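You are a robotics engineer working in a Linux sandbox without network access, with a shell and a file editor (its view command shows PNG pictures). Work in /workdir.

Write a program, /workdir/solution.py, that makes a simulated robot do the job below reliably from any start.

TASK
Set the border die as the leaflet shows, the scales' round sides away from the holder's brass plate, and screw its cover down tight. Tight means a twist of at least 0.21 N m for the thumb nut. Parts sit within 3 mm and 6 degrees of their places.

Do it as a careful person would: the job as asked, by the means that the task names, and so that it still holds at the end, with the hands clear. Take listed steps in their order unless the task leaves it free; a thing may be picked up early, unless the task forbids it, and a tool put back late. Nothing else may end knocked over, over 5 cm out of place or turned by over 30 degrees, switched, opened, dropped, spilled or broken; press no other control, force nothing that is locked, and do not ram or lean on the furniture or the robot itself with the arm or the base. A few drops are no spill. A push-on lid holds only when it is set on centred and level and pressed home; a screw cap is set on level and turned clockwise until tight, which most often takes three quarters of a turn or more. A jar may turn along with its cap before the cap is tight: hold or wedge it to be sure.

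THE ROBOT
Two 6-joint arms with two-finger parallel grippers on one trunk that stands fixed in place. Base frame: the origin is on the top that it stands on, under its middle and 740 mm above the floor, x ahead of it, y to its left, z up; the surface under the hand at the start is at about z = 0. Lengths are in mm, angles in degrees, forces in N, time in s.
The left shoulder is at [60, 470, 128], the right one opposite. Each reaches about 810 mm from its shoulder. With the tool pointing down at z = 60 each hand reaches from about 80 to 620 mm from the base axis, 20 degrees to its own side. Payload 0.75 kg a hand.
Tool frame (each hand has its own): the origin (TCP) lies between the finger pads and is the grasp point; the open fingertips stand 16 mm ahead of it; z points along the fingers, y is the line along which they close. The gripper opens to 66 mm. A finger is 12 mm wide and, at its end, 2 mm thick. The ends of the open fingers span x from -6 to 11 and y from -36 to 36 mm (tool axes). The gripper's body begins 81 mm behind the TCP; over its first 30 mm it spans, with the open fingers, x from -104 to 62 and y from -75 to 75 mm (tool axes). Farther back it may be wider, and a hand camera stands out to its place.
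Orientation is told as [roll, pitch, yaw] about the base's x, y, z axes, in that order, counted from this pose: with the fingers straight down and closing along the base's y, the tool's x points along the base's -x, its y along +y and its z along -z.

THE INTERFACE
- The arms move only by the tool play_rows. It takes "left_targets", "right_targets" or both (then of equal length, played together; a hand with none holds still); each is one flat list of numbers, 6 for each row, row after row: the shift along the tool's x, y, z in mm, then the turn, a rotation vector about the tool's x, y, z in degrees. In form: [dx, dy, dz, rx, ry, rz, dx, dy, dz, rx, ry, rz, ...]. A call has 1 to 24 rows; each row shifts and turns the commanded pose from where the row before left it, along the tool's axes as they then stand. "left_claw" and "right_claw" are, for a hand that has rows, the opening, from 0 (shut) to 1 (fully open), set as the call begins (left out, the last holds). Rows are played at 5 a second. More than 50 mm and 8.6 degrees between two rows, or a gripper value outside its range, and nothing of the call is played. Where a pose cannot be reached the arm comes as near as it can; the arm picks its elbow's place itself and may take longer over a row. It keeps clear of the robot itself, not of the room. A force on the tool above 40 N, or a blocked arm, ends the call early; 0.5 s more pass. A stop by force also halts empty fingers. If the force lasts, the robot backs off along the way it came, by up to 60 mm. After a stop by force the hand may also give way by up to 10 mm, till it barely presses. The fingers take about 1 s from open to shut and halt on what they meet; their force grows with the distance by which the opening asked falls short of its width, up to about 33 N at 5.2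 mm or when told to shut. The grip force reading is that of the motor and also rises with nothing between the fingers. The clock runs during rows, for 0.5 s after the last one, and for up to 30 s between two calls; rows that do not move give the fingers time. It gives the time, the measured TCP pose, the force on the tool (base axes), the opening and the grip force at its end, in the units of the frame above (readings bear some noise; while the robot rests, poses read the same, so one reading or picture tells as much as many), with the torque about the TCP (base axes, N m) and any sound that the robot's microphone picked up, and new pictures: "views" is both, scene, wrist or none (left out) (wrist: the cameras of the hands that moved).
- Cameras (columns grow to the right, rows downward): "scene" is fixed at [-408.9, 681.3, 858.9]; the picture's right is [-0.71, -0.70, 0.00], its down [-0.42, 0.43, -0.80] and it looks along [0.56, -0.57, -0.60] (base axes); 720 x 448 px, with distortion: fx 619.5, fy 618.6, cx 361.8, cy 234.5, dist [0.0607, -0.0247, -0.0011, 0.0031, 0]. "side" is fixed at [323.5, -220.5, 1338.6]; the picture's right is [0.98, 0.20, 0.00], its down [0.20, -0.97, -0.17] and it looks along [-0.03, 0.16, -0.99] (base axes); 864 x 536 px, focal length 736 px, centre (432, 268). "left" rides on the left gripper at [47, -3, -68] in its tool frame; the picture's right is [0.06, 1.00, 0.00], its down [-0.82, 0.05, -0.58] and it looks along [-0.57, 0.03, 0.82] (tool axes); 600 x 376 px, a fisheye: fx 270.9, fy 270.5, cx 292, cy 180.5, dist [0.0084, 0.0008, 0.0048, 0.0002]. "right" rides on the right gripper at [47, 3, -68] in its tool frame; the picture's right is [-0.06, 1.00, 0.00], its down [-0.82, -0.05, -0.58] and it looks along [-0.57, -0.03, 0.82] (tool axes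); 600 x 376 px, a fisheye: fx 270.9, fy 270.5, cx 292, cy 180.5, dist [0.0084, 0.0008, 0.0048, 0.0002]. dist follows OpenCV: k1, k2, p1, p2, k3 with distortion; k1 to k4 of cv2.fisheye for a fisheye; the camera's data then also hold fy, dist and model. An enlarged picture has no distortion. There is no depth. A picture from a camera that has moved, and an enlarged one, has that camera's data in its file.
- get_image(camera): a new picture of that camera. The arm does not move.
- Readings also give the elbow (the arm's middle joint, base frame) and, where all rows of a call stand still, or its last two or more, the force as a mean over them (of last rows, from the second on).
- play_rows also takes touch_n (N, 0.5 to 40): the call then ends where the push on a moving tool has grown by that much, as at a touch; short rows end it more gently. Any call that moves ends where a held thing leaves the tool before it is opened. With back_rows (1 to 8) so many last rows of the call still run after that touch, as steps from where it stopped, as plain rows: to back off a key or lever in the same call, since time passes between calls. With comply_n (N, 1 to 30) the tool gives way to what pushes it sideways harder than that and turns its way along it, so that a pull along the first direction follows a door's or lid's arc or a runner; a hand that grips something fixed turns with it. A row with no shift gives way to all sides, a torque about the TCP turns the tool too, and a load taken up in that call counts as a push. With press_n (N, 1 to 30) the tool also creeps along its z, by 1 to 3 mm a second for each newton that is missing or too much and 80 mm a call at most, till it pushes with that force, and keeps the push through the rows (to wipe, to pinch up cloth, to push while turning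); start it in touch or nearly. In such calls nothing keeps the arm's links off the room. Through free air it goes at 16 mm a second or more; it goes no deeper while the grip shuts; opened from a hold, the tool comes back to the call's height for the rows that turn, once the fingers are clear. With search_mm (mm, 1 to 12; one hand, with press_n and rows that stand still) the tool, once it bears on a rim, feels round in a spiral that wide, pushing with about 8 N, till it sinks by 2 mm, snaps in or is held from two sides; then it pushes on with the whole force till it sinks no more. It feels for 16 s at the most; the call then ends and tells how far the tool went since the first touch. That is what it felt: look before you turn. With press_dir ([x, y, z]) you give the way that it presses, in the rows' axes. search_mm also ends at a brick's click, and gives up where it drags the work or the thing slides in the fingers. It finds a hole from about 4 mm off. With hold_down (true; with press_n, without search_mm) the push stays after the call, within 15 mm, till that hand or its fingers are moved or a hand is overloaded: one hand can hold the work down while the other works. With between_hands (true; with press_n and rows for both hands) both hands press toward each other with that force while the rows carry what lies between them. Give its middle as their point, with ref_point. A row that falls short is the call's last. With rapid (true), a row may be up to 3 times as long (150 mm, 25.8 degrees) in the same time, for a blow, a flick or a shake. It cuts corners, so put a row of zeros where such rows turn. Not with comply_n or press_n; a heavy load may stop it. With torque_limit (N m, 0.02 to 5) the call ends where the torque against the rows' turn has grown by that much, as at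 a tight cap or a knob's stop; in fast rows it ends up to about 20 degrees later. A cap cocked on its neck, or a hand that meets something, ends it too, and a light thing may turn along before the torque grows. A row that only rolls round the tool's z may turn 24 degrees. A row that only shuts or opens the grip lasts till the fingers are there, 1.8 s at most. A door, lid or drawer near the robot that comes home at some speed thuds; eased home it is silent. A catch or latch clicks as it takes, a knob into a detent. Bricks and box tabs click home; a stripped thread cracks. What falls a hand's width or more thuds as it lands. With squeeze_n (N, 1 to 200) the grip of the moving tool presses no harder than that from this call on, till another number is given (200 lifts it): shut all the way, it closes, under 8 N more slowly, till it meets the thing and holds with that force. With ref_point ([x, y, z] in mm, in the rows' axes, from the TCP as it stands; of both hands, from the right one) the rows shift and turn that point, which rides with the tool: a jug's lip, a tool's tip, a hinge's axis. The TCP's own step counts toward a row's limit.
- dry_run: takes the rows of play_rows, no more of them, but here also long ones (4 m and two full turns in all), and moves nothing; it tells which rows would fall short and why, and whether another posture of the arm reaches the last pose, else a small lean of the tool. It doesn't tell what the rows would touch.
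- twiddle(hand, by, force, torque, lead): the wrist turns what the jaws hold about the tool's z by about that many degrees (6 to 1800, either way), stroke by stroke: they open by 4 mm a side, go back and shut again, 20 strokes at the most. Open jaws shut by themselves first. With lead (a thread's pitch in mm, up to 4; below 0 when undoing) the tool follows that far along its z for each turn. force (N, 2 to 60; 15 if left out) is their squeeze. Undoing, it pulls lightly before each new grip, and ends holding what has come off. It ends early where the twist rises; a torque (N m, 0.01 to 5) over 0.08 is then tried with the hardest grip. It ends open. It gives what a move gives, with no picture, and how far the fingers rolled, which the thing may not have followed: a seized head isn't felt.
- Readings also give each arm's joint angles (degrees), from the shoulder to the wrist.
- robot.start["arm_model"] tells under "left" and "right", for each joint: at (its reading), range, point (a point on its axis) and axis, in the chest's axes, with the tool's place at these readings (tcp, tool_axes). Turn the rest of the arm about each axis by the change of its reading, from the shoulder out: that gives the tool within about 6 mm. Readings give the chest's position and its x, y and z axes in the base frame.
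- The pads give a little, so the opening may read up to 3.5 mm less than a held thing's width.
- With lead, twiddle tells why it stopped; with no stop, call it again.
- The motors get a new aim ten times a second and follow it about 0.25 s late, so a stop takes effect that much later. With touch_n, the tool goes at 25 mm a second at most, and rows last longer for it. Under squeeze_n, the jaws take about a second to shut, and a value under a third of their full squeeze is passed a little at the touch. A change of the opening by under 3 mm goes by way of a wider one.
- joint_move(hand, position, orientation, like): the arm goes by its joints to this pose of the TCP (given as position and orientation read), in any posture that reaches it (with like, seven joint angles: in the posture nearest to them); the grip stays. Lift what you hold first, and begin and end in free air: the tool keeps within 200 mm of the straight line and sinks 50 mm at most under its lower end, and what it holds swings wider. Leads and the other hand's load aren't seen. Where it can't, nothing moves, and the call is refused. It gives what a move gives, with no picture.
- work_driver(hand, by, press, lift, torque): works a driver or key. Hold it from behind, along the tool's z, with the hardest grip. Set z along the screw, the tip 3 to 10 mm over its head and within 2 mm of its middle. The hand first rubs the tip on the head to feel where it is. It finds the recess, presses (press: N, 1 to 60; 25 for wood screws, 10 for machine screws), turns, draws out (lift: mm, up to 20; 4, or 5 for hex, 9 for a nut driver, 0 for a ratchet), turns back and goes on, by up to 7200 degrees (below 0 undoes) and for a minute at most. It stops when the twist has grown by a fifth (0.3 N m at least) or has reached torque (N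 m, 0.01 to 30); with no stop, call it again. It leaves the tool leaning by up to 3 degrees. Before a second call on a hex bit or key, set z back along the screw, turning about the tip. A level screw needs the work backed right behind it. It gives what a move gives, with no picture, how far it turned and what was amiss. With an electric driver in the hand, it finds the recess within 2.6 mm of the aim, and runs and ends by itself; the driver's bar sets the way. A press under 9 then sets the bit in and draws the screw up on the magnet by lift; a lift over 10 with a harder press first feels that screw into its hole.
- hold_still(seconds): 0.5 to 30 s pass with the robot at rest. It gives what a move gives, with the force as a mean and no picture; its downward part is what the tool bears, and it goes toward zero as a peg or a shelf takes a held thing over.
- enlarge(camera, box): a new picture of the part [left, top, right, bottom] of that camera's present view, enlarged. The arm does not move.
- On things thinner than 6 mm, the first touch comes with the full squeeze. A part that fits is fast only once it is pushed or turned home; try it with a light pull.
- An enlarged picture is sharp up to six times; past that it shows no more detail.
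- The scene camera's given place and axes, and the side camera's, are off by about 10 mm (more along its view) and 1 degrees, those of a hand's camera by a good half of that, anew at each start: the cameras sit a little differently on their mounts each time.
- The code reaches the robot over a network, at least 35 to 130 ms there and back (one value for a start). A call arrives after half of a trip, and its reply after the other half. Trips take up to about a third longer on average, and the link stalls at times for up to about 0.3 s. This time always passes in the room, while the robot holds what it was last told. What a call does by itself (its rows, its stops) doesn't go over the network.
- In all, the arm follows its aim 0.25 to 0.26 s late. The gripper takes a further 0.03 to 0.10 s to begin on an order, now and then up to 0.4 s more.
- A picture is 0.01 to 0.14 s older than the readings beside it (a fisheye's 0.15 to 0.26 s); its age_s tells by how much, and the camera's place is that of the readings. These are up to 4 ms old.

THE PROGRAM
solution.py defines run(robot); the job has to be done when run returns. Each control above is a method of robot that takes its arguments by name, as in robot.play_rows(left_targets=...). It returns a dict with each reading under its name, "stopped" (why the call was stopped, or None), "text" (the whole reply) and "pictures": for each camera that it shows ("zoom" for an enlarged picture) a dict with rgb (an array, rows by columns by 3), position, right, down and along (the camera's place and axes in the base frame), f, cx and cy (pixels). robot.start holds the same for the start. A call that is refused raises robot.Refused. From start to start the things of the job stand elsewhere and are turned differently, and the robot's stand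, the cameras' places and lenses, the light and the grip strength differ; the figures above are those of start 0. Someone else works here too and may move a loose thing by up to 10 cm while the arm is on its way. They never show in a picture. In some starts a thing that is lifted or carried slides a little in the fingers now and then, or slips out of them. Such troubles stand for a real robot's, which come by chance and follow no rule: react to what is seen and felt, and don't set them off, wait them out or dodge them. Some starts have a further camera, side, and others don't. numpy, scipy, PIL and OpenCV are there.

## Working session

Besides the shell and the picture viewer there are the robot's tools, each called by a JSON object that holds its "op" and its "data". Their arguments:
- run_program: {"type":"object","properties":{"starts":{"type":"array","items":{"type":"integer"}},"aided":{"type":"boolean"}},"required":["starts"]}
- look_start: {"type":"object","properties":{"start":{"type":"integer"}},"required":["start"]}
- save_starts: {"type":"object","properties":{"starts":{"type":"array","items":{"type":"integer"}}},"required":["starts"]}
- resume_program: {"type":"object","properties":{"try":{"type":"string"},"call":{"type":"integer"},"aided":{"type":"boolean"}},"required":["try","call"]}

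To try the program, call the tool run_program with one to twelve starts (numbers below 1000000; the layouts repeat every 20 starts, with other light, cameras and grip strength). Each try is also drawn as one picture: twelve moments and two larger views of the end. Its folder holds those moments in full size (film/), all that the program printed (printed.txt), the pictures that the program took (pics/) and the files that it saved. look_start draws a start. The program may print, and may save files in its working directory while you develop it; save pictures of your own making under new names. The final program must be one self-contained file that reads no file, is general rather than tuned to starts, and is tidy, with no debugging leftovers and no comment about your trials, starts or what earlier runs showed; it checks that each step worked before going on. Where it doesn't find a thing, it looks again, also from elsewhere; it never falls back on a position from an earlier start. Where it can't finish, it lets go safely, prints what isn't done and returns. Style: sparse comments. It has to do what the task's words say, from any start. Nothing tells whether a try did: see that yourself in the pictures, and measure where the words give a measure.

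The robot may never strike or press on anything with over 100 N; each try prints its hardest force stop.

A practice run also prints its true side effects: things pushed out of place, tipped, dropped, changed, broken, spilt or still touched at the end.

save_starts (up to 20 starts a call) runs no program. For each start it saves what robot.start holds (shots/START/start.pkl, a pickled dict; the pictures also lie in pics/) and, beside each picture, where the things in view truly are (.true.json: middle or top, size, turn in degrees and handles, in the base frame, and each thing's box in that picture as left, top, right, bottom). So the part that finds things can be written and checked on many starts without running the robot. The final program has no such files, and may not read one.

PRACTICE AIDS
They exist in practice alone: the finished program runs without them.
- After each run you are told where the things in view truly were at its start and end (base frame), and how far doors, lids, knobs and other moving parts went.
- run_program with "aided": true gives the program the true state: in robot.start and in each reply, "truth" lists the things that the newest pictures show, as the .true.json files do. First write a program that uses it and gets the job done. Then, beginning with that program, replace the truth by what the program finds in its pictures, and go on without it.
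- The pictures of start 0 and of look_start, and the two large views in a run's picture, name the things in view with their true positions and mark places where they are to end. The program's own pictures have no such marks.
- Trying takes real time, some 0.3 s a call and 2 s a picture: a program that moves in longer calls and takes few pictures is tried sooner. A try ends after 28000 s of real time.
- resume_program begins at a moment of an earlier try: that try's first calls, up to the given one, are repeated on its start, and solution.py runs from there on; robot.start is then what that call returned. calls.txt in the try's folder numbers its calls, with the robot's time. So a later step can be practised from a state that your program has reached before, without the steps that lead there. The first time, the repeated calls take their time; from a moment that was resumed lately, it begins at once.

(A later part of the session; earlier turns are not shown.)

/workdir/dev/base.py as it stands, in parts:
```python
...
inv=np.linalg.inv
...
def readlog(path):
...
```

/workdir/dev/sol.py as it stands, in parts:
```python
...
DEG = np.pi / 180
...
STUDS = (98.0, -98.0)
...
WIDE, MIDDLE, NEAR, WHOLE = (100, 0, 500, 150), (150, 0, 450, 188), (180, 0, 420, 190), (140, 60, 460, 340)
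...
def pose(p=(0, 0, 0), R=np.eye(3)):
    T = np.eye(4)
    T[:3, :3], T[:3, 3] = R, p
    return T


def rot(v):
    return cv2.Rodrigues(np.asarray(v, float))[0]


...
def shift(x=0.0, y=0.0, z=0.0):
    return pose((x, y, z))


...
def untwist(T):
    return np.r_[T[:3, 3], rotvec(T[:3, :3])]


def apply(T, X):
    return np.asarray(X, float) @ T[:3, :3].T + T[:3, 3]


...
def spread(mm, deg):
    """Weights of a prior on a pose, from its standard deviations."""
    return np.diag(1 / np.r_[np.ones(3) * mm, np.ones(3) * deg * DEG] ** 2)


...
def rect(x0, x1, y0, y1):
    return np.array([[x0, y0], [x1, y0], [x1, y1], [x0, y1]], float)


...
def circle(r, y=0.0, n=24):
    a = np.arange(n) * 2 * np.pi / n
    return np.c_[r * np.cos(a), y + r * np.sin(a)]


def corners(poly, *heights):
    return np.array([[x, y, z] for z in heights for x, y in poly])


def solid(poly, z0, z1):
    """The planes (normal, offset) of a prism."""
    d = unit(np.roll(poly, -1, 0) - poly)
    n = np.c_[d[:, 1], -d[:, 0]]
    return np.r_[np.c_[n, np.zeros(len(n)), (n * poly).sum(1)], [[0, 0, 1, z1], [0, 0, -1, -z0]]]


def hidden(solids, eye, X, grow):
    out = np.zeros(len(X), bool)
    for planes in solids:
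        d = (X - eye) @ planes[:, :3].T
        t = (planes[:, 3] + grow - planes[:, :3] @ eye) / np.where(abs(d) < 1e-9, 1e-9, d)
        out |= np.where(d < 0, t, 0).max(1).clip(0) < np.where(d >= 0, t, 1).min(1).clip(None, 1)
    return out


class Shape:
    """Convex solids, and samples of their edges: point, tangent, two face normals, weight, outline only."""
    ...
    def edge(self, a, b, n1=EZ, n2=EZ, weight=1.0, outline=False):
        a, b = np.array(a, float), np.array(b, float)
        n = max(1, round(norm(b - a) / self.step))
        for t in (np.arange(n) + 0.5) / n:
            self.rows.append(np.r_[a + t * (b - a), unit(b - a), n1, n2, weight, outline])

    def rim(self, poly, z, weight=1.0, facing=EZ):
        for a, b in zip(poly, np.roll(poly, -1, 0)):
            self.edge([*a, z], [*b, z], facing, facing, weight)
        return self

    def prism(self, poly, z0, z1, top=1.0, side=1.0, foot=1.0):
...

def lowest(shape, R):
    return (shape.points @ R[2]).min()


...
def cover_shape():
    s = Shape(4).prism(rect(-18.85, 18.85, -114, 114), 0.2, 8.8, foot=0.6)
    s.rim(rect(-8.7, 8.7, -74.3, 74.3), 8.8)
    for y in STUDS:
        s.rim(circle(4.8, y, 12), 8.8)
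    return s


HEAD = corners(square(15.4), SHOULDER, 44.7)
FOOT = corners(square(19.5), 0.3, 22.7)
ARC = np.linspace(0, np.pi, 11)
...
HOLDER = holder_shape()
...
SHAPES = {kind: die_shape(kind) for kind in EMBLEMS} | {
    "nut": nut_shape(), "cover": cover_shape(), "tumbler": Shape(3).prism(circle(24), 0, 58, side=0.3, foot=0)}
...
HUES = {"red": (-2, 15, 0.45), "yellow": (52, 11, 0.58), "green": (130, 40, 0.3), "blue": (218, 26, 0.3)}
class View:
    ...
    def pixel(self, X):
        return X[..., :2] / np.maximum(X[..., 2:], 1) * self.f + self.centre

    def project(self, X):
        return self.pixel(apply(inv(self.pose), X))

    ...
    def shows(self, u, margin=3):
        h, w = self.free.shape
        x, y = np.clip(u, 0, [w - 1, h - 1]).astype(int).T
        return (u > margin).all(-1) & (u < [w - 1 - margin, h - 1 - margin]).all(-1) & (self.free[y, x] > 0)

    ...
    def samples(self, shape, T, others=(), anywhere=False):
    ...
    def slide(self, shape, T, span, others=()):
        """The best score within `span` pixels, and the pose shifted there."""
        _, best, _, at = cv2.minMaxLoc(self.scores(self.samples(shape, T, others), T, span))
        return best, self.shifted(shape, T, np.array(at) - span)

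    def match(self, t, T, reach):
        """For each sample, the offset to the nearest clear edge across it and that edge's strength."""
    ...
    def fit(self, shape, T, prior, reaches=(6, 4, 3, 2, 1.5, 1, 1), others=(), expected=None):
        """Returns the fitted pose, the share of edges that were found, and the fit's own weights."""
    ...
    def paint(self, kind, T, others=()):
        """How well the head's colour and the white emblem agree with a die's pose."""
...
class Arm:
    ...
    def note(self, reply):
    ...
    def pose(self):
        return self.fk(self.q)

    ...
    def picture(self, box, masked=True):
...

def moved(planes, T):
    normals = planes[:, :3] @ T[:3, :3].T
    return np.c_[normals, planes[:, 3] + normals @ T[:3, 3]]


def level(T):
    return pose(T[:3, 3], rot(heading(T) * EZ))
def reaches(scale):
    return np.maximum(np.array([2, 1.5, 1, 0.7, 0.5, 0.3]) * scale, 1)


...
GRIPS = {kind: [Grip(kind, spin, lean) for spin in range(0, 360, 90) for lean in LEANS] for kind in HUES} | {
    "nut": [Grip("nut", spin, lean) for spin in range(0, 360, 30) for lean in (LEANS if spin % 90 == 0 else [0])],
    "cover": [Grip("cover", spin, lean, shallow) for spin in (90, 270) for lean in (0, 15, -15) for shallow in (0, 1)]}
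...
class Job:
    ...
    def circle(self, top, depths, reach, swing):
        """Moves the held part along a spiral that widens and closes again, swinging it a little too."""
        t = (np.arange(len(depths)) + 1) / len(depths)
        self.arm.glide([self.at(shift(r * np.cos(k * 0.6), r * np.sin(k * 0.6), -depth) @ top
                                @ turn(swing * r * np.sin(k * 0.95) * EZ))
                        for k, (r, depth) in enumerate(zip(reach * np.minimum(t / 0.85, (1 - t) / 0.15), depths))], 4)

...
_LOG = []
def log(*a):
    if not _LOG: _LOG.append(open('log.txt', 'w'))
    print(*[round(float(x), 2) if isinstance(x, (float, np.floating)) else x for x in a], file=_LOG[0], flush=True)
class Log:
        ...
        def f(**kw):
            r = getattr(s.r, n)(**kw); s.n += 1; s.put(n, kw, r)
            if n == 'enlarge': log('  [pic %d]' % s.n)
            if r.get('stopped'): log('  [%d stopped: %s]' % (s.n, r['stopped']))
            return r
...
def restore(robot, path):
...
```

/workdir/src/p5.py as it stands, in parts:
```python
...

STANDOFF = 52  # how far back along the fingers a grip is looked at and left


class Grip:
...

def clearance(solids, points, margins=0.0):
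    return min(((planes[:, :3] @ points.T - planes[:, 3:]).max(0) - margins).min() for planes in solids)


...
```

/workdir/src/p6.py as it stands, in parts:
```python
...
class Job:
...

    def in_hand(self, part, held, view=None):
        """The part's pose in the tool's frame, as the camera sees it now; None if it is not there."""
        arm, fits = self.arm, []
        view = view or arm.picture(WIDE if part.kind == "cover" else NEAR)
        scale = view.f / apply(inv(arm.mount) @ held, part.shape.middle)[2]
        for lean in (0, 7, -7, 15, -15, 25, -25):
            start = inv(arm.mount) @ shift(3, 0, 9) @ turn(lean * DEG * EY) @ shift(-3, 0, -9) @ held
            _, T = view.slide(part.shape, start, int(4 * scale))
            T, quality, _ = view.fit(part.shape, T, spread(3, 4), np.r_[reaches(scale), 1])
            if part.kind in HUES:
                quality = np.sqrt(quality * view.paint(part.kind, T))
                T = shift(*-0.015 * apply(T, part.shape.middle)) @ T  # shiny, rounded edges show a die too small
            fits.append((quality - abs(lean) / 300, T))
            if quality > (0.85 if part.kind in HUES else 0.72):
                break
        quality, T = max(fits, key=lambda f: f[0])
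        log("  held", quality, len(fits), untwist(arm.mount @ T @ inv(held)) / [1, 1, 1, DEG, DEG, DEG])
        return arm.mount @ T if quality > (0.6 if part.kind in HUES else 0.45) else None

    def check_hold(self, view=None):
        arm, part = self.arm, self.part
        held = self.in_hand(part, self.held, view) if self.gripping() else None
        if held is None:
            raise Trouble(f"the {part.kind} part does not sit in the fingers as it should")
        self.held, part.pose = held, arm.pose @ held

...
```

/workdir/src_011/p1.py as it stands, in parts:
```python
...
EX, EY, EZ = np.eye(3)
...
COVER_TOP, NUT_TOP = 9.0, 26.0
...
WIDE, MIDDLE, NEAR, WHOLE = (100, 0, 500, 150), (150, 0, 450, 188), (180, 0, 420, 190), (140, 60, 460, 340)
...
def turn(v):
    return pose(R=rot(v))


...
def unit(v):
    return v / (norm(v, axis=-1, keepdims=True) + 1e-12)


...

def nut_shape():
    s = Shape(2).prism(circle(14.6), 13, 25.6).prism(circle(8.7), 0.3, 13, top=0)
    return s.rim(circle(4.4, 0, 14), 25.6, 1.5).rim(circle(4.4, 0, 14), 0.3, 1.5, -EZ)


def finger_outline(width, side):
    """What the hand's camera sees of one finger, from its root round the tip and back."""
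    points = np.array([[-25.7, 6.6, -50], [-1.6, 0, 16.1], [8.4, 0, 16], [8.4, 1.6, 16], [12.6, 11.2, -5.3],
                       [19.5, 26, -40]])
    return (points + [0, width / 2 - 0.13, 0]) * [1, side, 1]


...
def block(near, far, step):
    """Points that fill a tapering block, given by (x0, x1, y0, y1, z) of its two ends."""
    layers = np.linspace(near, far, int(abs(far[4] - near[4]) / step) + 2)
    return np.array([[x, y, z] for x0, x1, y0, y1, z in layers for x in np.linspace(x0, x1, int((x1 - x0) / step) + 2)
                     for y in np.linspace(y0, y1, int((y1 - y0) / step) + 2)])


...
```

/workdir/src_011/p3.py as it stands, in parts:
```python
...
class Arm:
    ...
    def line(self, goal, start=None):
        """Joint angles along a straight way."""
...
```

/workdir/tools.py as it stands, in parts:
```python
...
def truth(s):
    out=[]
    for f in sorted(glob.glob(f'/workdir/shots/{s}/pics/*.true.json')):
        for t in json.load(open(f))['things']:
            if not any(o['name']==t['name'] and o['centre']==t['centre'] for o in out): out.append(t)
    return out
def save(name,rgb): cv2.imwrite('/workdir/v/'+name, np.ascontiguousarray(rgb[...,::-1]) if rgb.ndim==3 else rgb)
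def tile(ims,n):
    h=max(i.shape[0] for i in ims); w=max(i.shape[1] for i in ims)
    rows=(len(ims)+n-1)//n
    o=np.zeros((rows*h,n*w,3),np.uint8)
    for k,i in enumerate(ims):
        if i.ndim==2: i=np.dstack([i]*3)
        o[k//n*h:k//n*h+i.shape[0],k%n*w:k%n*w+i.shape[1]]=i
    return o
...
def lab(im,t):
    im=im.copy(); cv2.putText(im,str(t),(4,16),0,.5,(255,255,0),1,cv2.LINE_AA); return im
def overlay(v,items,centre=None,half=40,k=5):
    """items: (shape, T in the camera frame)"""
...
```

View /workdir/runs/019_start24/film.png

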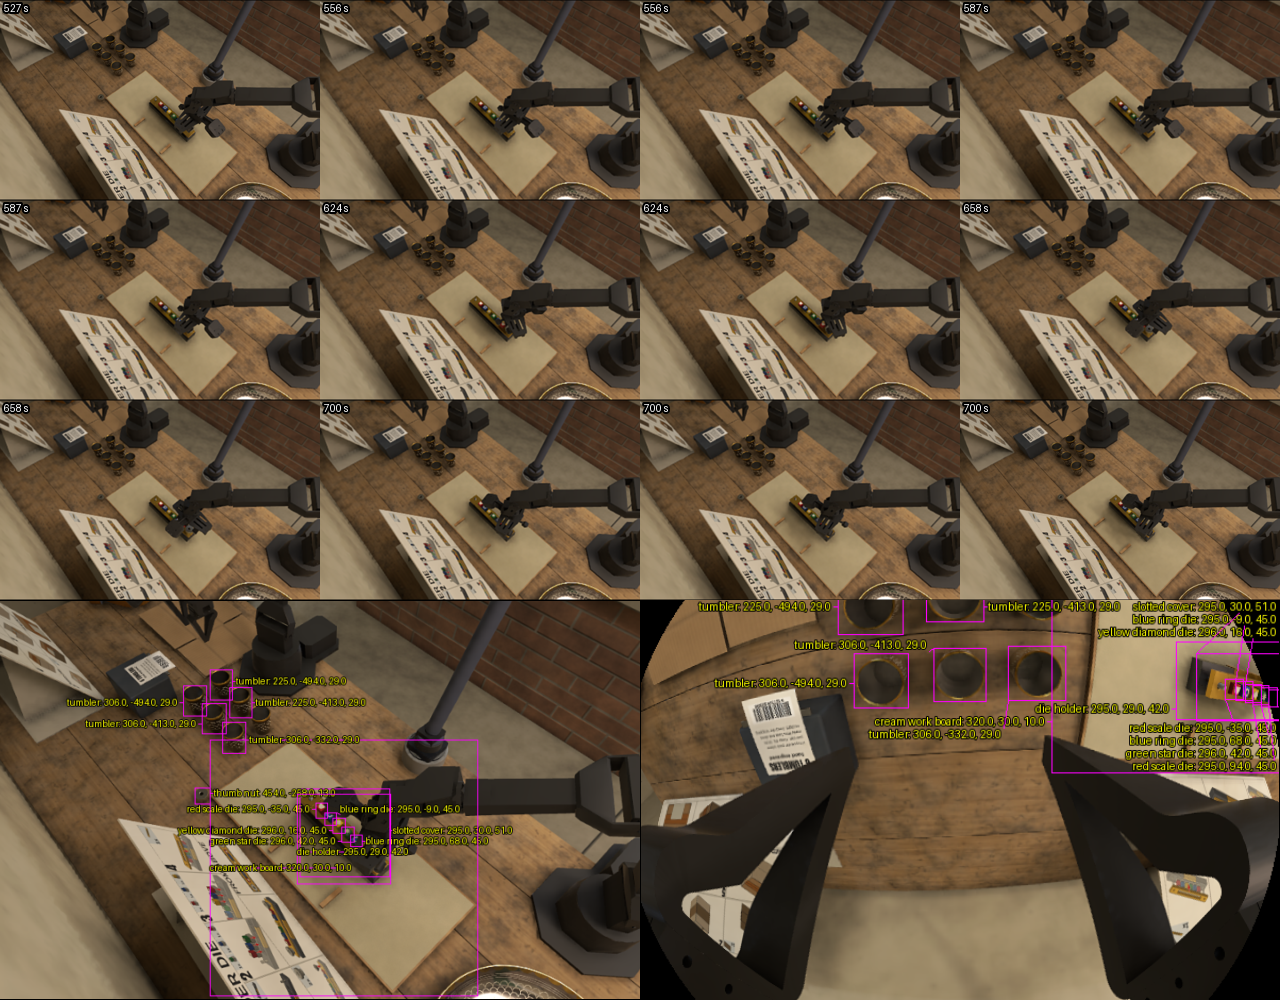

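```bash
cd /workdir && cp -r src src_016 && python3 - <<'E'
import re
s=open('src/p1.py').read()
s=s.replace('''def hidden(solids, eye, X, grow):''','''def moved(planes, T):
    normals = planes[:, :3] @ T[:3, :3].T
    return np.c_[normals, planes[:, 3] + normals @ T[:3, 3]]


def hidden(solids, eye, X, grow):''')
s=s.replace('''def lowest(shape, R):''','''def joined(things):
    """One shape made of several, each at its pose."""
    whole = Shape(0)
    for shape, T in things:
        t = shape.table
        directions = (t[:, 3:12].reshape(-1, 3) @ T[:3, :3].T).reshape(-1, 9)
        whole.rows += list(np.c_[apply(T, t[:, :3]), directions, t[:, 12:]])
        whole.solids += [moved(planes, T) for planes in shape.solids]
        whole.points = np.r_[whole.points, apply(T, shape.points)]
    return whole


def lowest(shape, R):''')
s=s.replace('''    s = Shape(4).prism(rect(-18.85, 18.85, -114, 114), 0.2, 8.8, foot=0.6)
    s.rim(rect(-8.7, 8.7, -74.3, 74.3), 8.8)
    for y in STUDS:
        s.rim(circle(4.8, y, 12), 8.8)
    return s
''','''    s = Shape(4).prism(rect(-18.85, 18.85, -114, 114), 0.2, 8.8, foot=0.6)
    s.rim(rect(-8.7, 8.7, -74.3, 74.3), 8.8).rim(rect(-8.7, 8.7, -74.3, 74.3), 0.2, 0.6)
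    s.solids = [solid(bar * side, 0.2, 8.8) for side in (1, -1)
                for bar in (rect(8.7, 18.85, -114, 114), rect(-18.85, 18.85, 74.3, 114))]
    for y in STUDS:
        s.rim(circle(4.8, y, 12), 8.8)
        s.edge([-18, 81 * np.sign(y), 8.8], [18, 81 * np.sign(y), 8.8])
    return s
''')
open('src/p1.py','w').write(s)
s=open('src/p4.py').read()
s=s.replace('''def moved(planes, T):
    normals = planes[:, :3] @ T[:3, :3].T
    return np.c_[normals, planes[:, 3] + normals @ T[:3, 3]]


''','')
open('src/p4.py','w').write(s)
E
./build.sh; cat > rv.py <<'E'
"""replays the views of a run with a checkpoint's calibration"""
from tools import *
import sol; from sol import *
sol._LOG.append(open('/dev/null','w'))
class R0: pass
def views(runs, ck):
    job,extra=restore(None,ck); out={}; n=0
    for run in runs if isinstance(runs,list) else [runs]:
        run,upto=run if isinstance(run,tuple) else (run,10**9)
        for i,(nm,kw,r) in enumerate(readlog(glob.glob('runs/'+run+'*')[0])):
            if i==0 and n: continue
            if n>upto: break
            if 'left_position' in r:
                for a in job.arms: a.note(r)
            if nm=='enlarge':
                a=job.arms[kw['camera']=='right']; a.robot=R0(); a.robot.enlarge=lambda **k: r
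                v=a.picture(kw['box']); v.tool=a.pose; v.box=tuple(kw['box']); v.width=a.width; v.truth=r.get('truth'); out[n]=v
            n+=1
    return job,out
def deg(T): return untwist(T)/[1,1,1,DEG,DEG,DEG]
E
cat > t30.py <<'E'
from rv import *
import time
for run,ck5,ck6,rng in (('016_start24','ck_step5_211','ck_step6_236',(211,222,236,248)),('016_start7','ck_step5_369','ck_step6_495',None)):
    job,V=views(run,run+'/'+ck6+'.pkl'); j5,_=restore(None,run+'/'+ck5+'.pkl'); H=j5.scene.holder
    print(run,H[:3,3])
    n5=int(ck5.split('_')[-1]); n6=int(ck6.split('_')[-1]); ims=[]
    for n,v in V.items():
        if n<n5 or v.box!=WIDE: continue
        if norm(v.pose[:2,3]-H[:2,3])>150: continue
        parts=[p for p in job.scene.parts if p.place is not None and (p.kind!='cover' or n>=n6)]
        A=joined([(HOLDER,np.eye(4))]+[(p.shape,p.place) for p in parts]); E=inv(v.pose)@H
        others=[]
        if n<n6 and 35<v.width<39: 
            others=[(SHAPES['cover'],inv(v.arm.mount)@inv(GRIPS['cover'][0].pose))]
        t=time.time(); _,T=v.slide(A,E,12,others); res=[]
        for pr in (spread(10,3),spread([10,10,1],[.5,.5,3])):
            T1,q,W=v.fit(A,T,pr,others=others,expected=E); res+=[round(q,2),deg(inv(E)@T1)]
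        print(n,v.arm.name,v.width,len(v.samples(A,T1,others)),*res,round(time.time()-t,2))
        if len(ims)<4 and n not in(n5,): ims.append(lab(overlay(v,[(A,T1)],k=1),n))
    save('s%s.png'%run[-1],tile(ims,2))
E
python3 t30.py
```

```text
016_start24 [294.6   31.7   11.99]
211 right 29.3 830 0.88 [-0.15  0.04 -0.67 -0.34  0.08  0.03] 0.88 [-0.13  0.06 -0.6  -0.28  0.05  0.03] 0.12
214 left 62.1 305 0.69 [-1.65  0.25 -1.61 -0.32 -0.26 -0.42] 0.71 [-1.16  0.08 -0.72 -0.14  0.12 -0.33] 0.07
217 left 51.0 20 0.85 [ 1.57  0.    1.37 -0.28 -0.91 -0.13] 0.72 [-0.67 -0.01  0.23  0.01 -0.11  0.65] 0.04
220 left 37.7 83 0.72 [-1.72  1.29 -3.59 -0.57 -3.83 -0.05] 0.56 [-0.91  0.05 -0.27 -0.05 -0.16 -0.05] 0.05
222 left 37.7 590 0.72 [-0.36  1.01 -0.85 -0.15 -0.13 -0.04] 0.72 [-0.4   1.11 -0.73 -0.04 -0.11 -0.02] 0.12
233 left 37.7 479 0.76 [-0.47  1.01 -0.59 -0.02  0.27  0.04] 0.74 [-0.37  1.04 -0.58  0.    0.16  0.04] 0.11
236 left 51.6 914 0.79 [-1.    0.52 -0.75 -0.2   0.5   0.1 ] 0.79 [-0.91  0.53 -0.72 -0.17  0.38  0.09] 0.15
248 left 29.0 477 0.75 [-0.42  1.49 -0.29  0.51  0.22 -0.09] 0.75 [-0.37  1.3  -0.03  0.24  0.14 -0.1 ] 0.1
016_start7 [287.96  29.07  12.4 ]
369 right 29.2 817 0.85 [-0.2  -0.04 -0.7  -0.29  0.66  0.02] 0.83 [ 0.02 -0.01 -0.62 -0.23  0.39  0.03] 0.12
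372 left 61.9 398 0.79 [-0.84  0.13 -2.08  0.04 -0.39 -0.28] 0.8 [-0.71 -0.   -1.55  0.07  0.09 -0.24] 0.08
381 left 51.0 27 0.88 [ 2.54 -0.82  1.19 -0.15 -0.78 -0.16] 0.79 [ 0.6  -0.09  0.18 -0.   -0.1   0.54] 0.04
385 left 51.0 28 0.9 [ 2.68 -0.49  1.   -0.17 -0.74 -0.05] 0.88 [ 1.2   0.07  0.25 -0.01 -0.12  0.4 ] 0.04
388 left 37.6 136 0.8 [ 0.92  0.12 -1.41 -0.09 -2.5  -0.16] 0.79 [ 0.47 -0.45 -0.3  -0.05 -0.2  -0.15] 0.06
391 left 37.6 629 0.88 [ 0.73  0.68 -1.41 -0.27 -0.25 -0.12] 0.87 [ 0.62  0.82 -1.14 -0.09 -0.19 -0.08] 0.11
410 left 37.6 606 0.86 [ 1.   -0.08 -1.34 -0.31 -0.41 -0.08] 0.84 [ 0.85  0.05 -1.08 -0.14 -0.31 -0.03] 0.1
427 left 37.6 597 0.83 [ 0.69  0.32 -1.3  -0.27 -0.35 -0.13] 0.82 [ 0.57  0.44 -1.06 -0.11 -0.25 -0.11] 0.1
450 left 37.6 339 0.81 [ 0.25  0.12 -0.99 -0.3  -0.43  0.09] 0.83 [ 0.08  0.2  -0.83 -0.17 -0.27  0.14] 0.08
456 left 65.7 848 0.83 [-0.09 -0.35 -0.69  0.44  0.78 -0.04] 0.84 [ 0.11 -0.5  -0.48  0.24  0.58  0.  ] 0.11
458 left 65.7 1168 0.84 [ 0.19  0.26 -1.52  0.24 -0.04 -0.1 ] 0.84 [ 0.08  0.33 -1.11  0.19 -0.04 -0.1 ] 0.14
465 right 66.0 1052 0.83 [-0.54  0.14 -2.08  0.21  0.85 -0.13] 0.84 [-0.35 -0.11 -1.71  0.07  0.74 -0.08] 0.14
467 right 66.0 1167 0.79 [ 0.49 -0.27 -1.28  0.19  0.24 -0.07] 0.78 [ 0.4  -0.5  -0.77  0.07  0.13 -0.11] 0.14
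473 right 61.9 666 0.85 [-0.03  1.32 -0.14  0.1  -0.01  0.12] 0.85 [-0.04  1.32 -0.14  0.09  0.    0.12] 0.12
476 right 51.0 40 0.81 [-0.14  0.12  0.85  1.13 -0.08  0.49] 0.79 [ 0.5  -0.45 -0.01  0.08 -0.02 -0.32] 0.05
479 right 37.6 112 0.75 [ 0.05  0.35  0.89  0.5  -0.61  0.21] 0.72 [ 0.17  0.17  0.25  0.06 -0.1  -0.08] 0.06
481 right 37.6 498 0.75 [ 1.18  0.4  -0.77  0.03 -0.21 -0.18] 0.74 [ 1.1   0.4  -0.69  0.03 -0.15 -0.19] 0.11
492 right 37.6 583 0.68 [ 0.55  0.94 -0.5   0.11  0.65 -0.07] 0.68 [ 0.7   0.9  -0.45  0.08  0.46 -0.07] 0.13
495 right 51.8 995 0.79 [ 0.87  0.2  -0.53  0.09 -0.07 -0.19] 0.8 [ 0.85  0.2  -0.51  0.09 -0.05 -0.19] 0.18
513 left 28.9 585 0.74 [ 0.16 -0.05 -0.52 -0.02  0.5  -0.28] 0.74 [ 0.27 -0.06 -0.45 -0.05  0.34 -0.3 ] 0.11
```

```bash
cd /workdir && cat > t31.py <<'E'
from rv import *
job,V=views([('016_start24',249),'019_start24'],'016_start24/ck_nut0_249.pkl'); j5,_=restore(None,'016_start24/ck_step5_211.pkl'); H=j5.scene.holder
A=joined([(HOLDER,np.eye(4))]+[(p.shape,p.place) for p in job.scene.parts if p.place is not None])
ims=[]; turned=0; last=None
def scan(v,T,rs,z,half=None):
    out=[]
    for r in rs:
        S=Shape(1).rim(circle(r,0,36),z); t=S.table
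        if half: t=t[(t[:,:3]-[0,0,z])@inv(T)[:3,3]*half>0.5*r*norm(inv(T)[:2,3])]
        X,n,off,st=v.match(t,T,0.5); 
        u=v.pixel(X); g=norm(cv2.remap(v.tone,(u+n)[None].astype(np.float32),None,1)-cv2.remap(v.tone,(u-n)[None].astype(np.float32),None,1),axis=2)[0]
        out.append(np.median(g[v.shows(u)]))
    return np.array(out)
res=[]
for n,v in V.items():
    if n<256: continue
    nut=[t for t in v.truth if t['name']=='thumb nut' and abs(t['centre'][0]-294)<30][0]
    if last is not None: turned+=(last-nut['yaw']+10)%360-10
    last=nut['yaw']; z=48.45-turned/360*1.25
    E=inv(v.pose)@H; N=shift(0,98,z)
    T,q,_=v.fit(A,v.slide(A,E,10,[(SHAPES['nut'],E@N)])[1],spread([3,3,.7],[.3,.3,1]),others=[(SHAPES['nut'],E@N)],expected=E)
    S=Shape(1.5).rim(circle(14.4,0,36),26); S.points=corners(circle(14),0,26)
    Tn,qn,_=v.fit(S,v.slide(S,T@N,10)[1],spread([3,3,.01],.01))
    d=(inv(T@N)@Tn)[:3,3]
    a=scan(v,Tn,np.arange(13.4,15.6,.1),26); b=scan(v,Tn,np.arange(3.6,6,.1),26)
    zs=np.arange(10,18,.25); c=np.array([scan(v,Tn,[14.8],z_,1)[0] for z_ in zs])
    print(n,v.width,turned,round(z,2),round(q,2),deg(inv(E)@T)[:3],'nut',round(qn,2),d,'R',round(13.4+.1*a.argmax(),1),round(3.6+.1*b.argmax(),1),zs[c.argmax()],(v.arm.mount@Tn@[0,0,26,1])[:3])
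    res.append(np.r_[b/b.max()])
    if n in (258,261,270,277,284,315): ims.append(lab(overlay(v,[(S,Tn)],v.pixel(apply(Tn,[0,0,20])),100,2),n))
    if n>320: break
print(np.mean(res,0))
if ims: save('s.png',tile(ims,3))
E
python3 t31.py
```

```text
256 29.0 0 48.45 0.65 [0.16 0.33 0.26] nut 0.44 [0.3  0.21 0.  ] R 14.3 4.0 15.25 [ 0.7  -0.48  2.85]
258 40.0 0.0 48.45 0.64 [0.35 0.36 0.22] nut 0.49 [0.41 0.27 0.01] R 14.2 5.3 15.5 [ 0.36 -0.67  2.95]
260 40.0 0.0 48.45 0.69 [0.35 0.19 0.2 ] nut 0.48 [0.36 0.24 0.01] R 14.3 4.0 15.5 [ 0.12 -0.77  3.01]
263 29.3 294.0 47.43 0.6 [-0.44  0.69 -0.78] nut 0.6 [-0.44  0.29  0.37] R 14.2 5.0 13.5 [-1.45 -0.15  5.18]
266 40.3 294.0 47.43 0.67 [ 2.1   0.3  -0.12] nut 0.55 [0.02 0.5  0.19] R 14.2 5.2 14.5 [-0.3  -0.    5.02]
269 29.3 587.0 46.41 0.59 [-2.27  0.82 -0.52] nut 0.52 [-0.37  0.17  0.18] R 14.4 4.9 13.75 [-0.58 -0.17  5.8 ]
273 40.3 587.0 46.41 0.66 [0.27 0.44 0.09] nut 0.51 [0.37 0.23 0.01] R 14.2 4.0 15.25 [-0.75 -0.75  4.41]
276 29.3 880.0 45.39 0.58 [-0.44  0.51 -0.89] nut 0.57 [-0.43  0.3   0.37] R 14.2 5.1 13.5 [-1.42 -0.13  6.17]
281 40.3 880.0 45.39 0.68 [0.26 0.28 0.14] nut 0.53 [0.3  0.13 0.01] R 14.3 4.0 16.0 [-1.21  0.06  4.89]
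284 29.3 1175.0 44.37 0.58 [-1.82  0.54 -0.46] nut 0.46 [-0.4   0.02  0.18] R 14.2 4.9 13.75 [-1.49 -0.03  5.89]
288 40.3 1176.0 44.37 0.68 [0.14 0.05 0.29] nut 0.52 [0.37 0.24 0.01] R 14.2 4.0 15.25 [-0.4  -1.01  4.28]
291 29.6 1473.0 43.34 0.6 [-1.44  0.62 -0.52] nut 0.47 [-0.33  0.18  0.28] R 13.8 4.8 13.5 [-1.09 -0.14  5.68]
295 39.7 1474.0 43.33 0.66 [0.06 0.14 0.19] nut 0.51 [0.34 0.36 0.1 ] R 14.2 5.3 15.25 [ 0.03 -0.91  3.19]
298 29.3 1774.0 42.29 0.58 [-1.59  0.6  -0.48] nut 0.53 [-0.42  0.18  0.27] R 13.8 4.8 13.5 [-0.25 -0.2   4.86]
302 40.3 1774.0 42.29 0.67 [0.15 0.26 0.07] nut 0.48 [0.35 0.35 0.1 ] R 14.2 5.3 14.75 [-0.79 -0.59  3.51]
305 29.0 2071.0 41.26 0.57 [-2.08  0.57 -0.43] nut 0.4 [0.18 0.42 0.2 ] R 14.2 5.1 14.75 [-0.85 -0.61  4.58]
308 40.0 2071.0 41.26 0.7 [0.62 0.13 0.02] nut 0.51 [0.33 0.25 0.01] R 14.2 4.0 14.75 [-0.72 -0.06  4.74]
311 29.3 2284.0 40.52 0.77 [ 0.89  0.16 -0.07] nut 0.47 [-0.44 -0.23  0.26] R 14.2 5.0 13.75 [ 1.89 -0.11  5.66]
315 40.3 2284.0 40.52 0.54 [ 1.73  0.38 -0.01] nut 0.52 [-0.34  0.31 -0.18] R 14.0 4.0 15.0 [-2.14  2.33  6.19]
339 28.7 2327.0 40.37 0.65 [ 0.26 -0.42 -0.51] nut 0.58 [ 0.42 -0.66  0.45] R 14.2 5.4 14.25 [-2.28 -0.02  6.33]
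[0.26 0.32 0.41 0.54 0.65 0.47 0.34 0.3  0.31 0.37 0.46 0.59 0.64 0.68 0.71 0.7  0.69 0.71 0.54 0.32 0.18 0.11 0.08 0.06]
```

View /workdir/v/s.png

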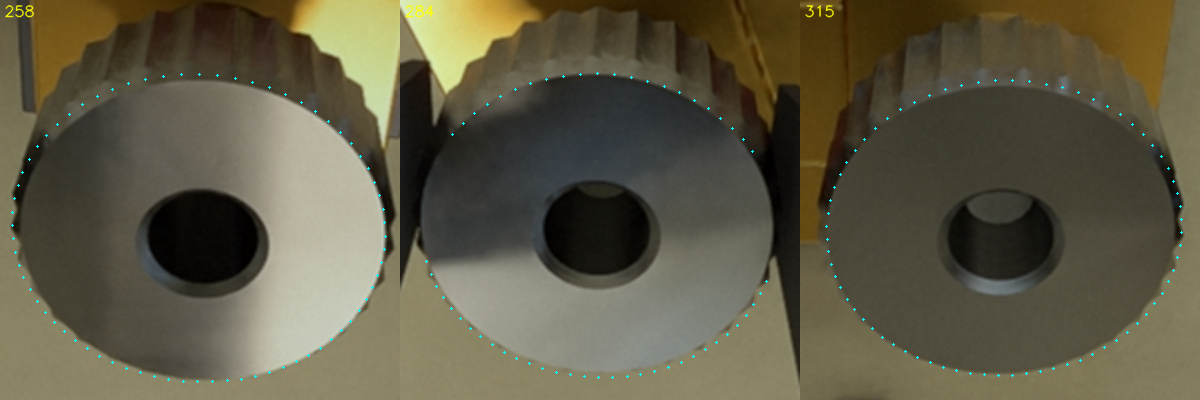

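```bash
cd /workdir && python3 - <<'E'
s=open('src/p1.py').read()
old=s[s.index('def nut_shape():'):s.index('def finger_outline')]
s=s.replace(old,'''def nut_shape():
    s = Shape(2).prism(circle(14.15), 15, NUT_TOP, side=0, foot=0).prism(circle(14.8), 14.6, 25, top=0, foot=0.5)
    s.prism(circle(8.7), 0.3, 14.6, top=0)
    return s.rim(circle(5, 0, 14), NUT_TOP, 1.5).rim(circle(4.8, 0, 14), 0.3, 1.5, -EZ)


''')
open('src/p1.py','w').write(s)

s=open('src/p6.py').read()
old=s[s.index('    def in_hand('):s.index('    def check_hold(')]
s=s.replace(old,'''    def in_hand(self, part, held, view=None):
        """The part's pose in the tool's frame, as the camera sees it now; None if it is not there."""
        arm, fits, prior = self.arm, [], spread(3, 4)
        view = view or arm.picture(WIDE if part.kind == "cover" else NEAR)
        scale = view.f / apply(inv(arm.mount) @ held, part.shape.middle)[2]
        if part is self.part:
            held, prior = clamped(part, held)
        for lean in (0, 7, -7, 15, -15, 25, -25):
            start = inv(arm.mount) @ PADS @ turn(lean * DEG * EY) @ inv(PADS) @ held
            _, T = view.slide(part.shape, start, int(4 * scale))
            T, quality, _ = view.fit(part.shape, T, prior, np.r_[reaches(scale), 1], expected=start)
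            if part.kind in HUES:
                quality = np.sqrt(quality * view.paint(part.kind, T))
                T = shift(*-0.015 * apply(T, part.shape.middle)) @ T  # shiny, rounded edges show a die too small
            fits.append((quality - abs(lean) / 300, T))
            if quality > (0.85 if part.kind in HUES else 0.72):
                break
        quality, T = max(fits, key=lambda f: f[0])
        log("  held", quality, len(fits), untwist(inv(PADS) @ arm.mount @ T @ inv(held) @ PADS) / [1, 1, 1, DEG, DEG, DEG])
        return arm.mount @ T if quality > (0.6 if part.kind in HUES else 0.45) else None

''')
open('src/p6.py','w').write(s)
s=open('src/p5.py').read()
s=s.replace('''def clearance(solids''','''def clamped(part, held):
    """A hold made square to the fingers, and the weights of a prior that leaves it free to slide and pivot."""
    across = held[1, :3] * ([1, 1, 0] if part.kind == "nut" else abs(held[1, :3]) == abs(held[1, :3]).max())
    held = PADS @ turn(np.cross(held[:3, :3] @ unit(across), EY)) @ inv(PADS) @ held
    held[1, 3] -= apply(held, part.shape.middle)[1]
    R, p = held[:3, :3], (inv(PADS) @ held)[:3, 3]
    A = np.block([[R, np.cross(p, R.T).T], [np.zeros((3, 3)), R]])
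    return held, A.T @ spread([2.5, 0.7, 1.5], [0.7, 3, 0.7]) @ A


def clearance(solids''').replace('''STANDOFF = 52  # how far back along the fingers a grip is looked at and left
''','''STANDOFF = 52  # how far back along the fingers a grip is looked at and left
PADS = shift(2, 0, 11)  # where the fingers bear on a part
''')
open('src/p5.py','w').write(s)
E
./build.sh; cat > t32.py <<'E'
from rv import *
sol._LOG[0]=sys.stdout
ims=[]
def test(run,ck,ns,kind,spin=None):
    job,V=views(run,ck); part=[p for p in job.scene.parts if p.kind==kind][0]; job.part=part; held=job.held
    for n in ns:
        v=V[n]; job.arm=v.arm; h=job.in_hand(part,held,v)
        if h is not None:
            print('   ',n,apply(h,part.shape.middle),(h[:3,2])/DEG)
            ims.append(lab(overlay(v,[(part.shape,inv(v.arm.mount)@h)],k=1),n))
test('016_start24','016_start24/ck_cover_220.pkl',(220,222,233),'cover')
test('016_start7','016_start7/ck_cover_388.pkl',(388,391,410,427,450),'cover')
test('016_start7','016_start7/ck_cover_479.pkl',(479,481,492),'cover')
test('016_start24','016_start24/ck_nut0_249.pkl',(246,248,249),'nut')
test('016_start7','016_start7/ck_nut0_514.pkl',(511,513,514),'nut')
save('s.png',tile([ims[k] for k in (1,4,9,13)],2))
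E
python3 t32.py
```

```text
  held 0.79 1 [-0.15 -0.09 -0.08  0.15  0.   -0.08]
    220 [ 2.2  -0.08  7.54] [ -0.51   0.15 -57.29]
  held 0.74 1 [ 1.05  0.01  3.39  0.3   1.83 -0.28]
    222 [ 3.3   0.02 11.  ] [ -2.33   0.31 -57.25]
  held 0.59 7 [ 1.24 -0.36  4.37  0.1   0.75 -0.48]
    233 [ 3.55 -0.35 11.99] [ -1.26   0.11 -57.28]
  held 0.78 1 [-0.17  0.03 -0.3  -0.07  0.19  0.09]
    388 [2.77 0.03 8.57] [ -0.86  -0.08 -57.29]
  held 0.75 1 [-0.32 -0.07 -0.6  -0.13  0.39  0.01]
    391 [ 2.62 -0.07  8.27] [ -1.05  -0.13 -57.29]
  held 0.76 1 [-0.37 -0.08 -0.56 -0.1   0.45 -0.22]
    410 [ 2.56 -0.09  8.31] [ -1.11  -0.09 -57.28]
  held 0.78 1 [-0.32 -0.07 -0.43 -0.15  0.77 -0.27]
    427 [ 2.6  -0.08  8.43] [ -1.43  -0.14 -57.28]
  held 0.71 7 [ 0.01 -0.05 -0.01 -0.28  0.49 -0.02]
    450 [ 2.94 -0.06  8.85] [ -1.15  -0.28 -57.28]
  held 0.71 7 [ 0.09  0.03  0.11 -0.23 -0.2   0.05]
    479 [ 1.88  0.04 13.43] [  0.57  -0.23 -57.29]
  held 0.79 1 [ 0.38  0.04  3.27 -0.46  0.33  0.11]
    481 [ 2.19  0.05 16.59] [  0.04  -0.46 -57.29]
  held 0.68 7 [-0.82  0.24  3.16  0.26  0.87  0.1 ]
    492 [ 1.01  0.23 16.48] [ -0.5    0.26 -57.29]
  held 0.78 1 [ 0.81 -0.03 -1.05 -0.13 -0.86  0.  ]
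    246 [ 0.99 -0.01 15.73] [ -0.81  -0.13 -57.29]
  held 0.9 1 [ 0.48 -0.02 -0.64 -0.08 -1.65  0.  ]
    248 [ 0.59 -0.01 16.12] [ -0.02  -0.08 -57.3 ]
  held 0.82 1 [ 0.68 -0.02 -0.86 -0.07 -1.46 -0.01]
    249 [ 0.8  -0.02 15.9 ] [ -0.21  -0.07 -57.3 ]
  held 0.76 1 [ 1.   -0.03 -1.16 -0.06 -0.77  0.01]
    511 [-0.02 -0.03 15.16] [ -0.09  -0.06 -57.3 ]
  held 0.92 1 [ 0.69 -0.09 -0.92 -0.01 -1.37 -0.  ]
    513 [-0.38 -0.09 15.36] [  0.51  -0.01 -57.29]
  held 0.87 1 [ 0.99 -0.11 -1.25 -0.04 -0.88  0.  ]
    514 [-0.04 -0.11 15.06] [  0.03  -0.04 -57.3 ]
```

View /workdir/v/s.png

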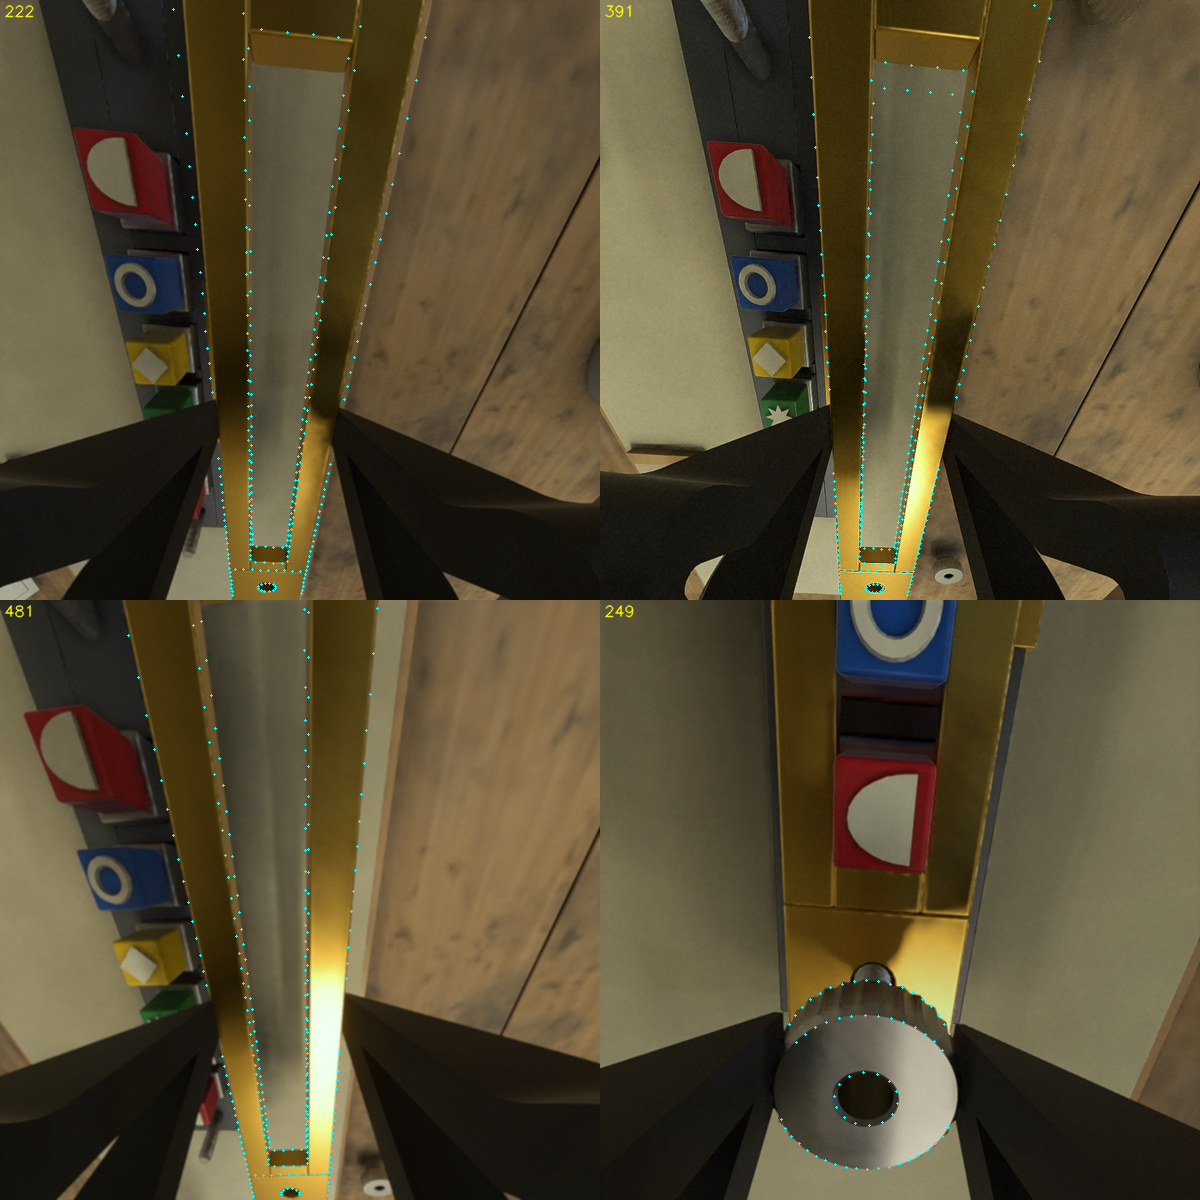

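```bash
cd /workdir && cat > t33.py <<'E'
from rv import *
ims=[]
for run,ck,ns in (('016_start24','016_start24/ck_cover_220.pkl',(214,)),('016_start7','016_start7/ck_cover_388.pkl',(372,458,460,467))):
    job,V=views(run,ck)
    cov=[t for t in truth(int(run.split('start')[1])%20) if 'cover' in t['name']][0]; print(cov['centre'],cov['yaw'])
    print([(n,v.box) for n,v in V.items() if n<60 and n>30][:3])
    for n,v in V.items():
        u=v.project(np.array(cov['centre'])+np.outer([-100,0,100],rot(cov['yaw']*DEG*EZ)[:,0]))
        if n<ns[0]+1 and v.shows(u).sum()==3 and (n<60 or n in ns) and len(ims)<6:
            P=pose([*cov['centre'][:2],29],rot(cov['yaw']*DEG*EZ))
            x,y=np.meshgrid(np.arange(-125,125,.2),np.arange(-28,28,.2))
            X=apply(P,np.dstack([x,y,0*x])); im=cv2.remap(v.rgb,v.project(X).astype(np.float32),None,cv2.INTER_CUBIC)
            im=np.clip(im*1.5,0,255).astype(np.uint8)
            for k in range(-120,121,10): cv2.line(im,(int((k+125)*5),0),(int((k+125)*5),12 if k%50 else 25),(0,255,255))
            ims.append(lab(im,'%d %s'%(n,apply(inv(P),v.pose[:3,3]).round())))
save('s.png',tile(ims[:5],1))
E
python3 t33.py
```

```text
[402.0, 30.0, 25.0] -90.0
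[(31, (100, 0, 500, 150)), (33, (150, 0, 450, 188)), (35, (100, 0, 500, 150))]
[402.0, 30.0, 25.0] -90.0
[(31, (100, 0, 500, 150)), (33, (100, 0, 500, 150)), (35, (150, 0, 450, 188))]
```

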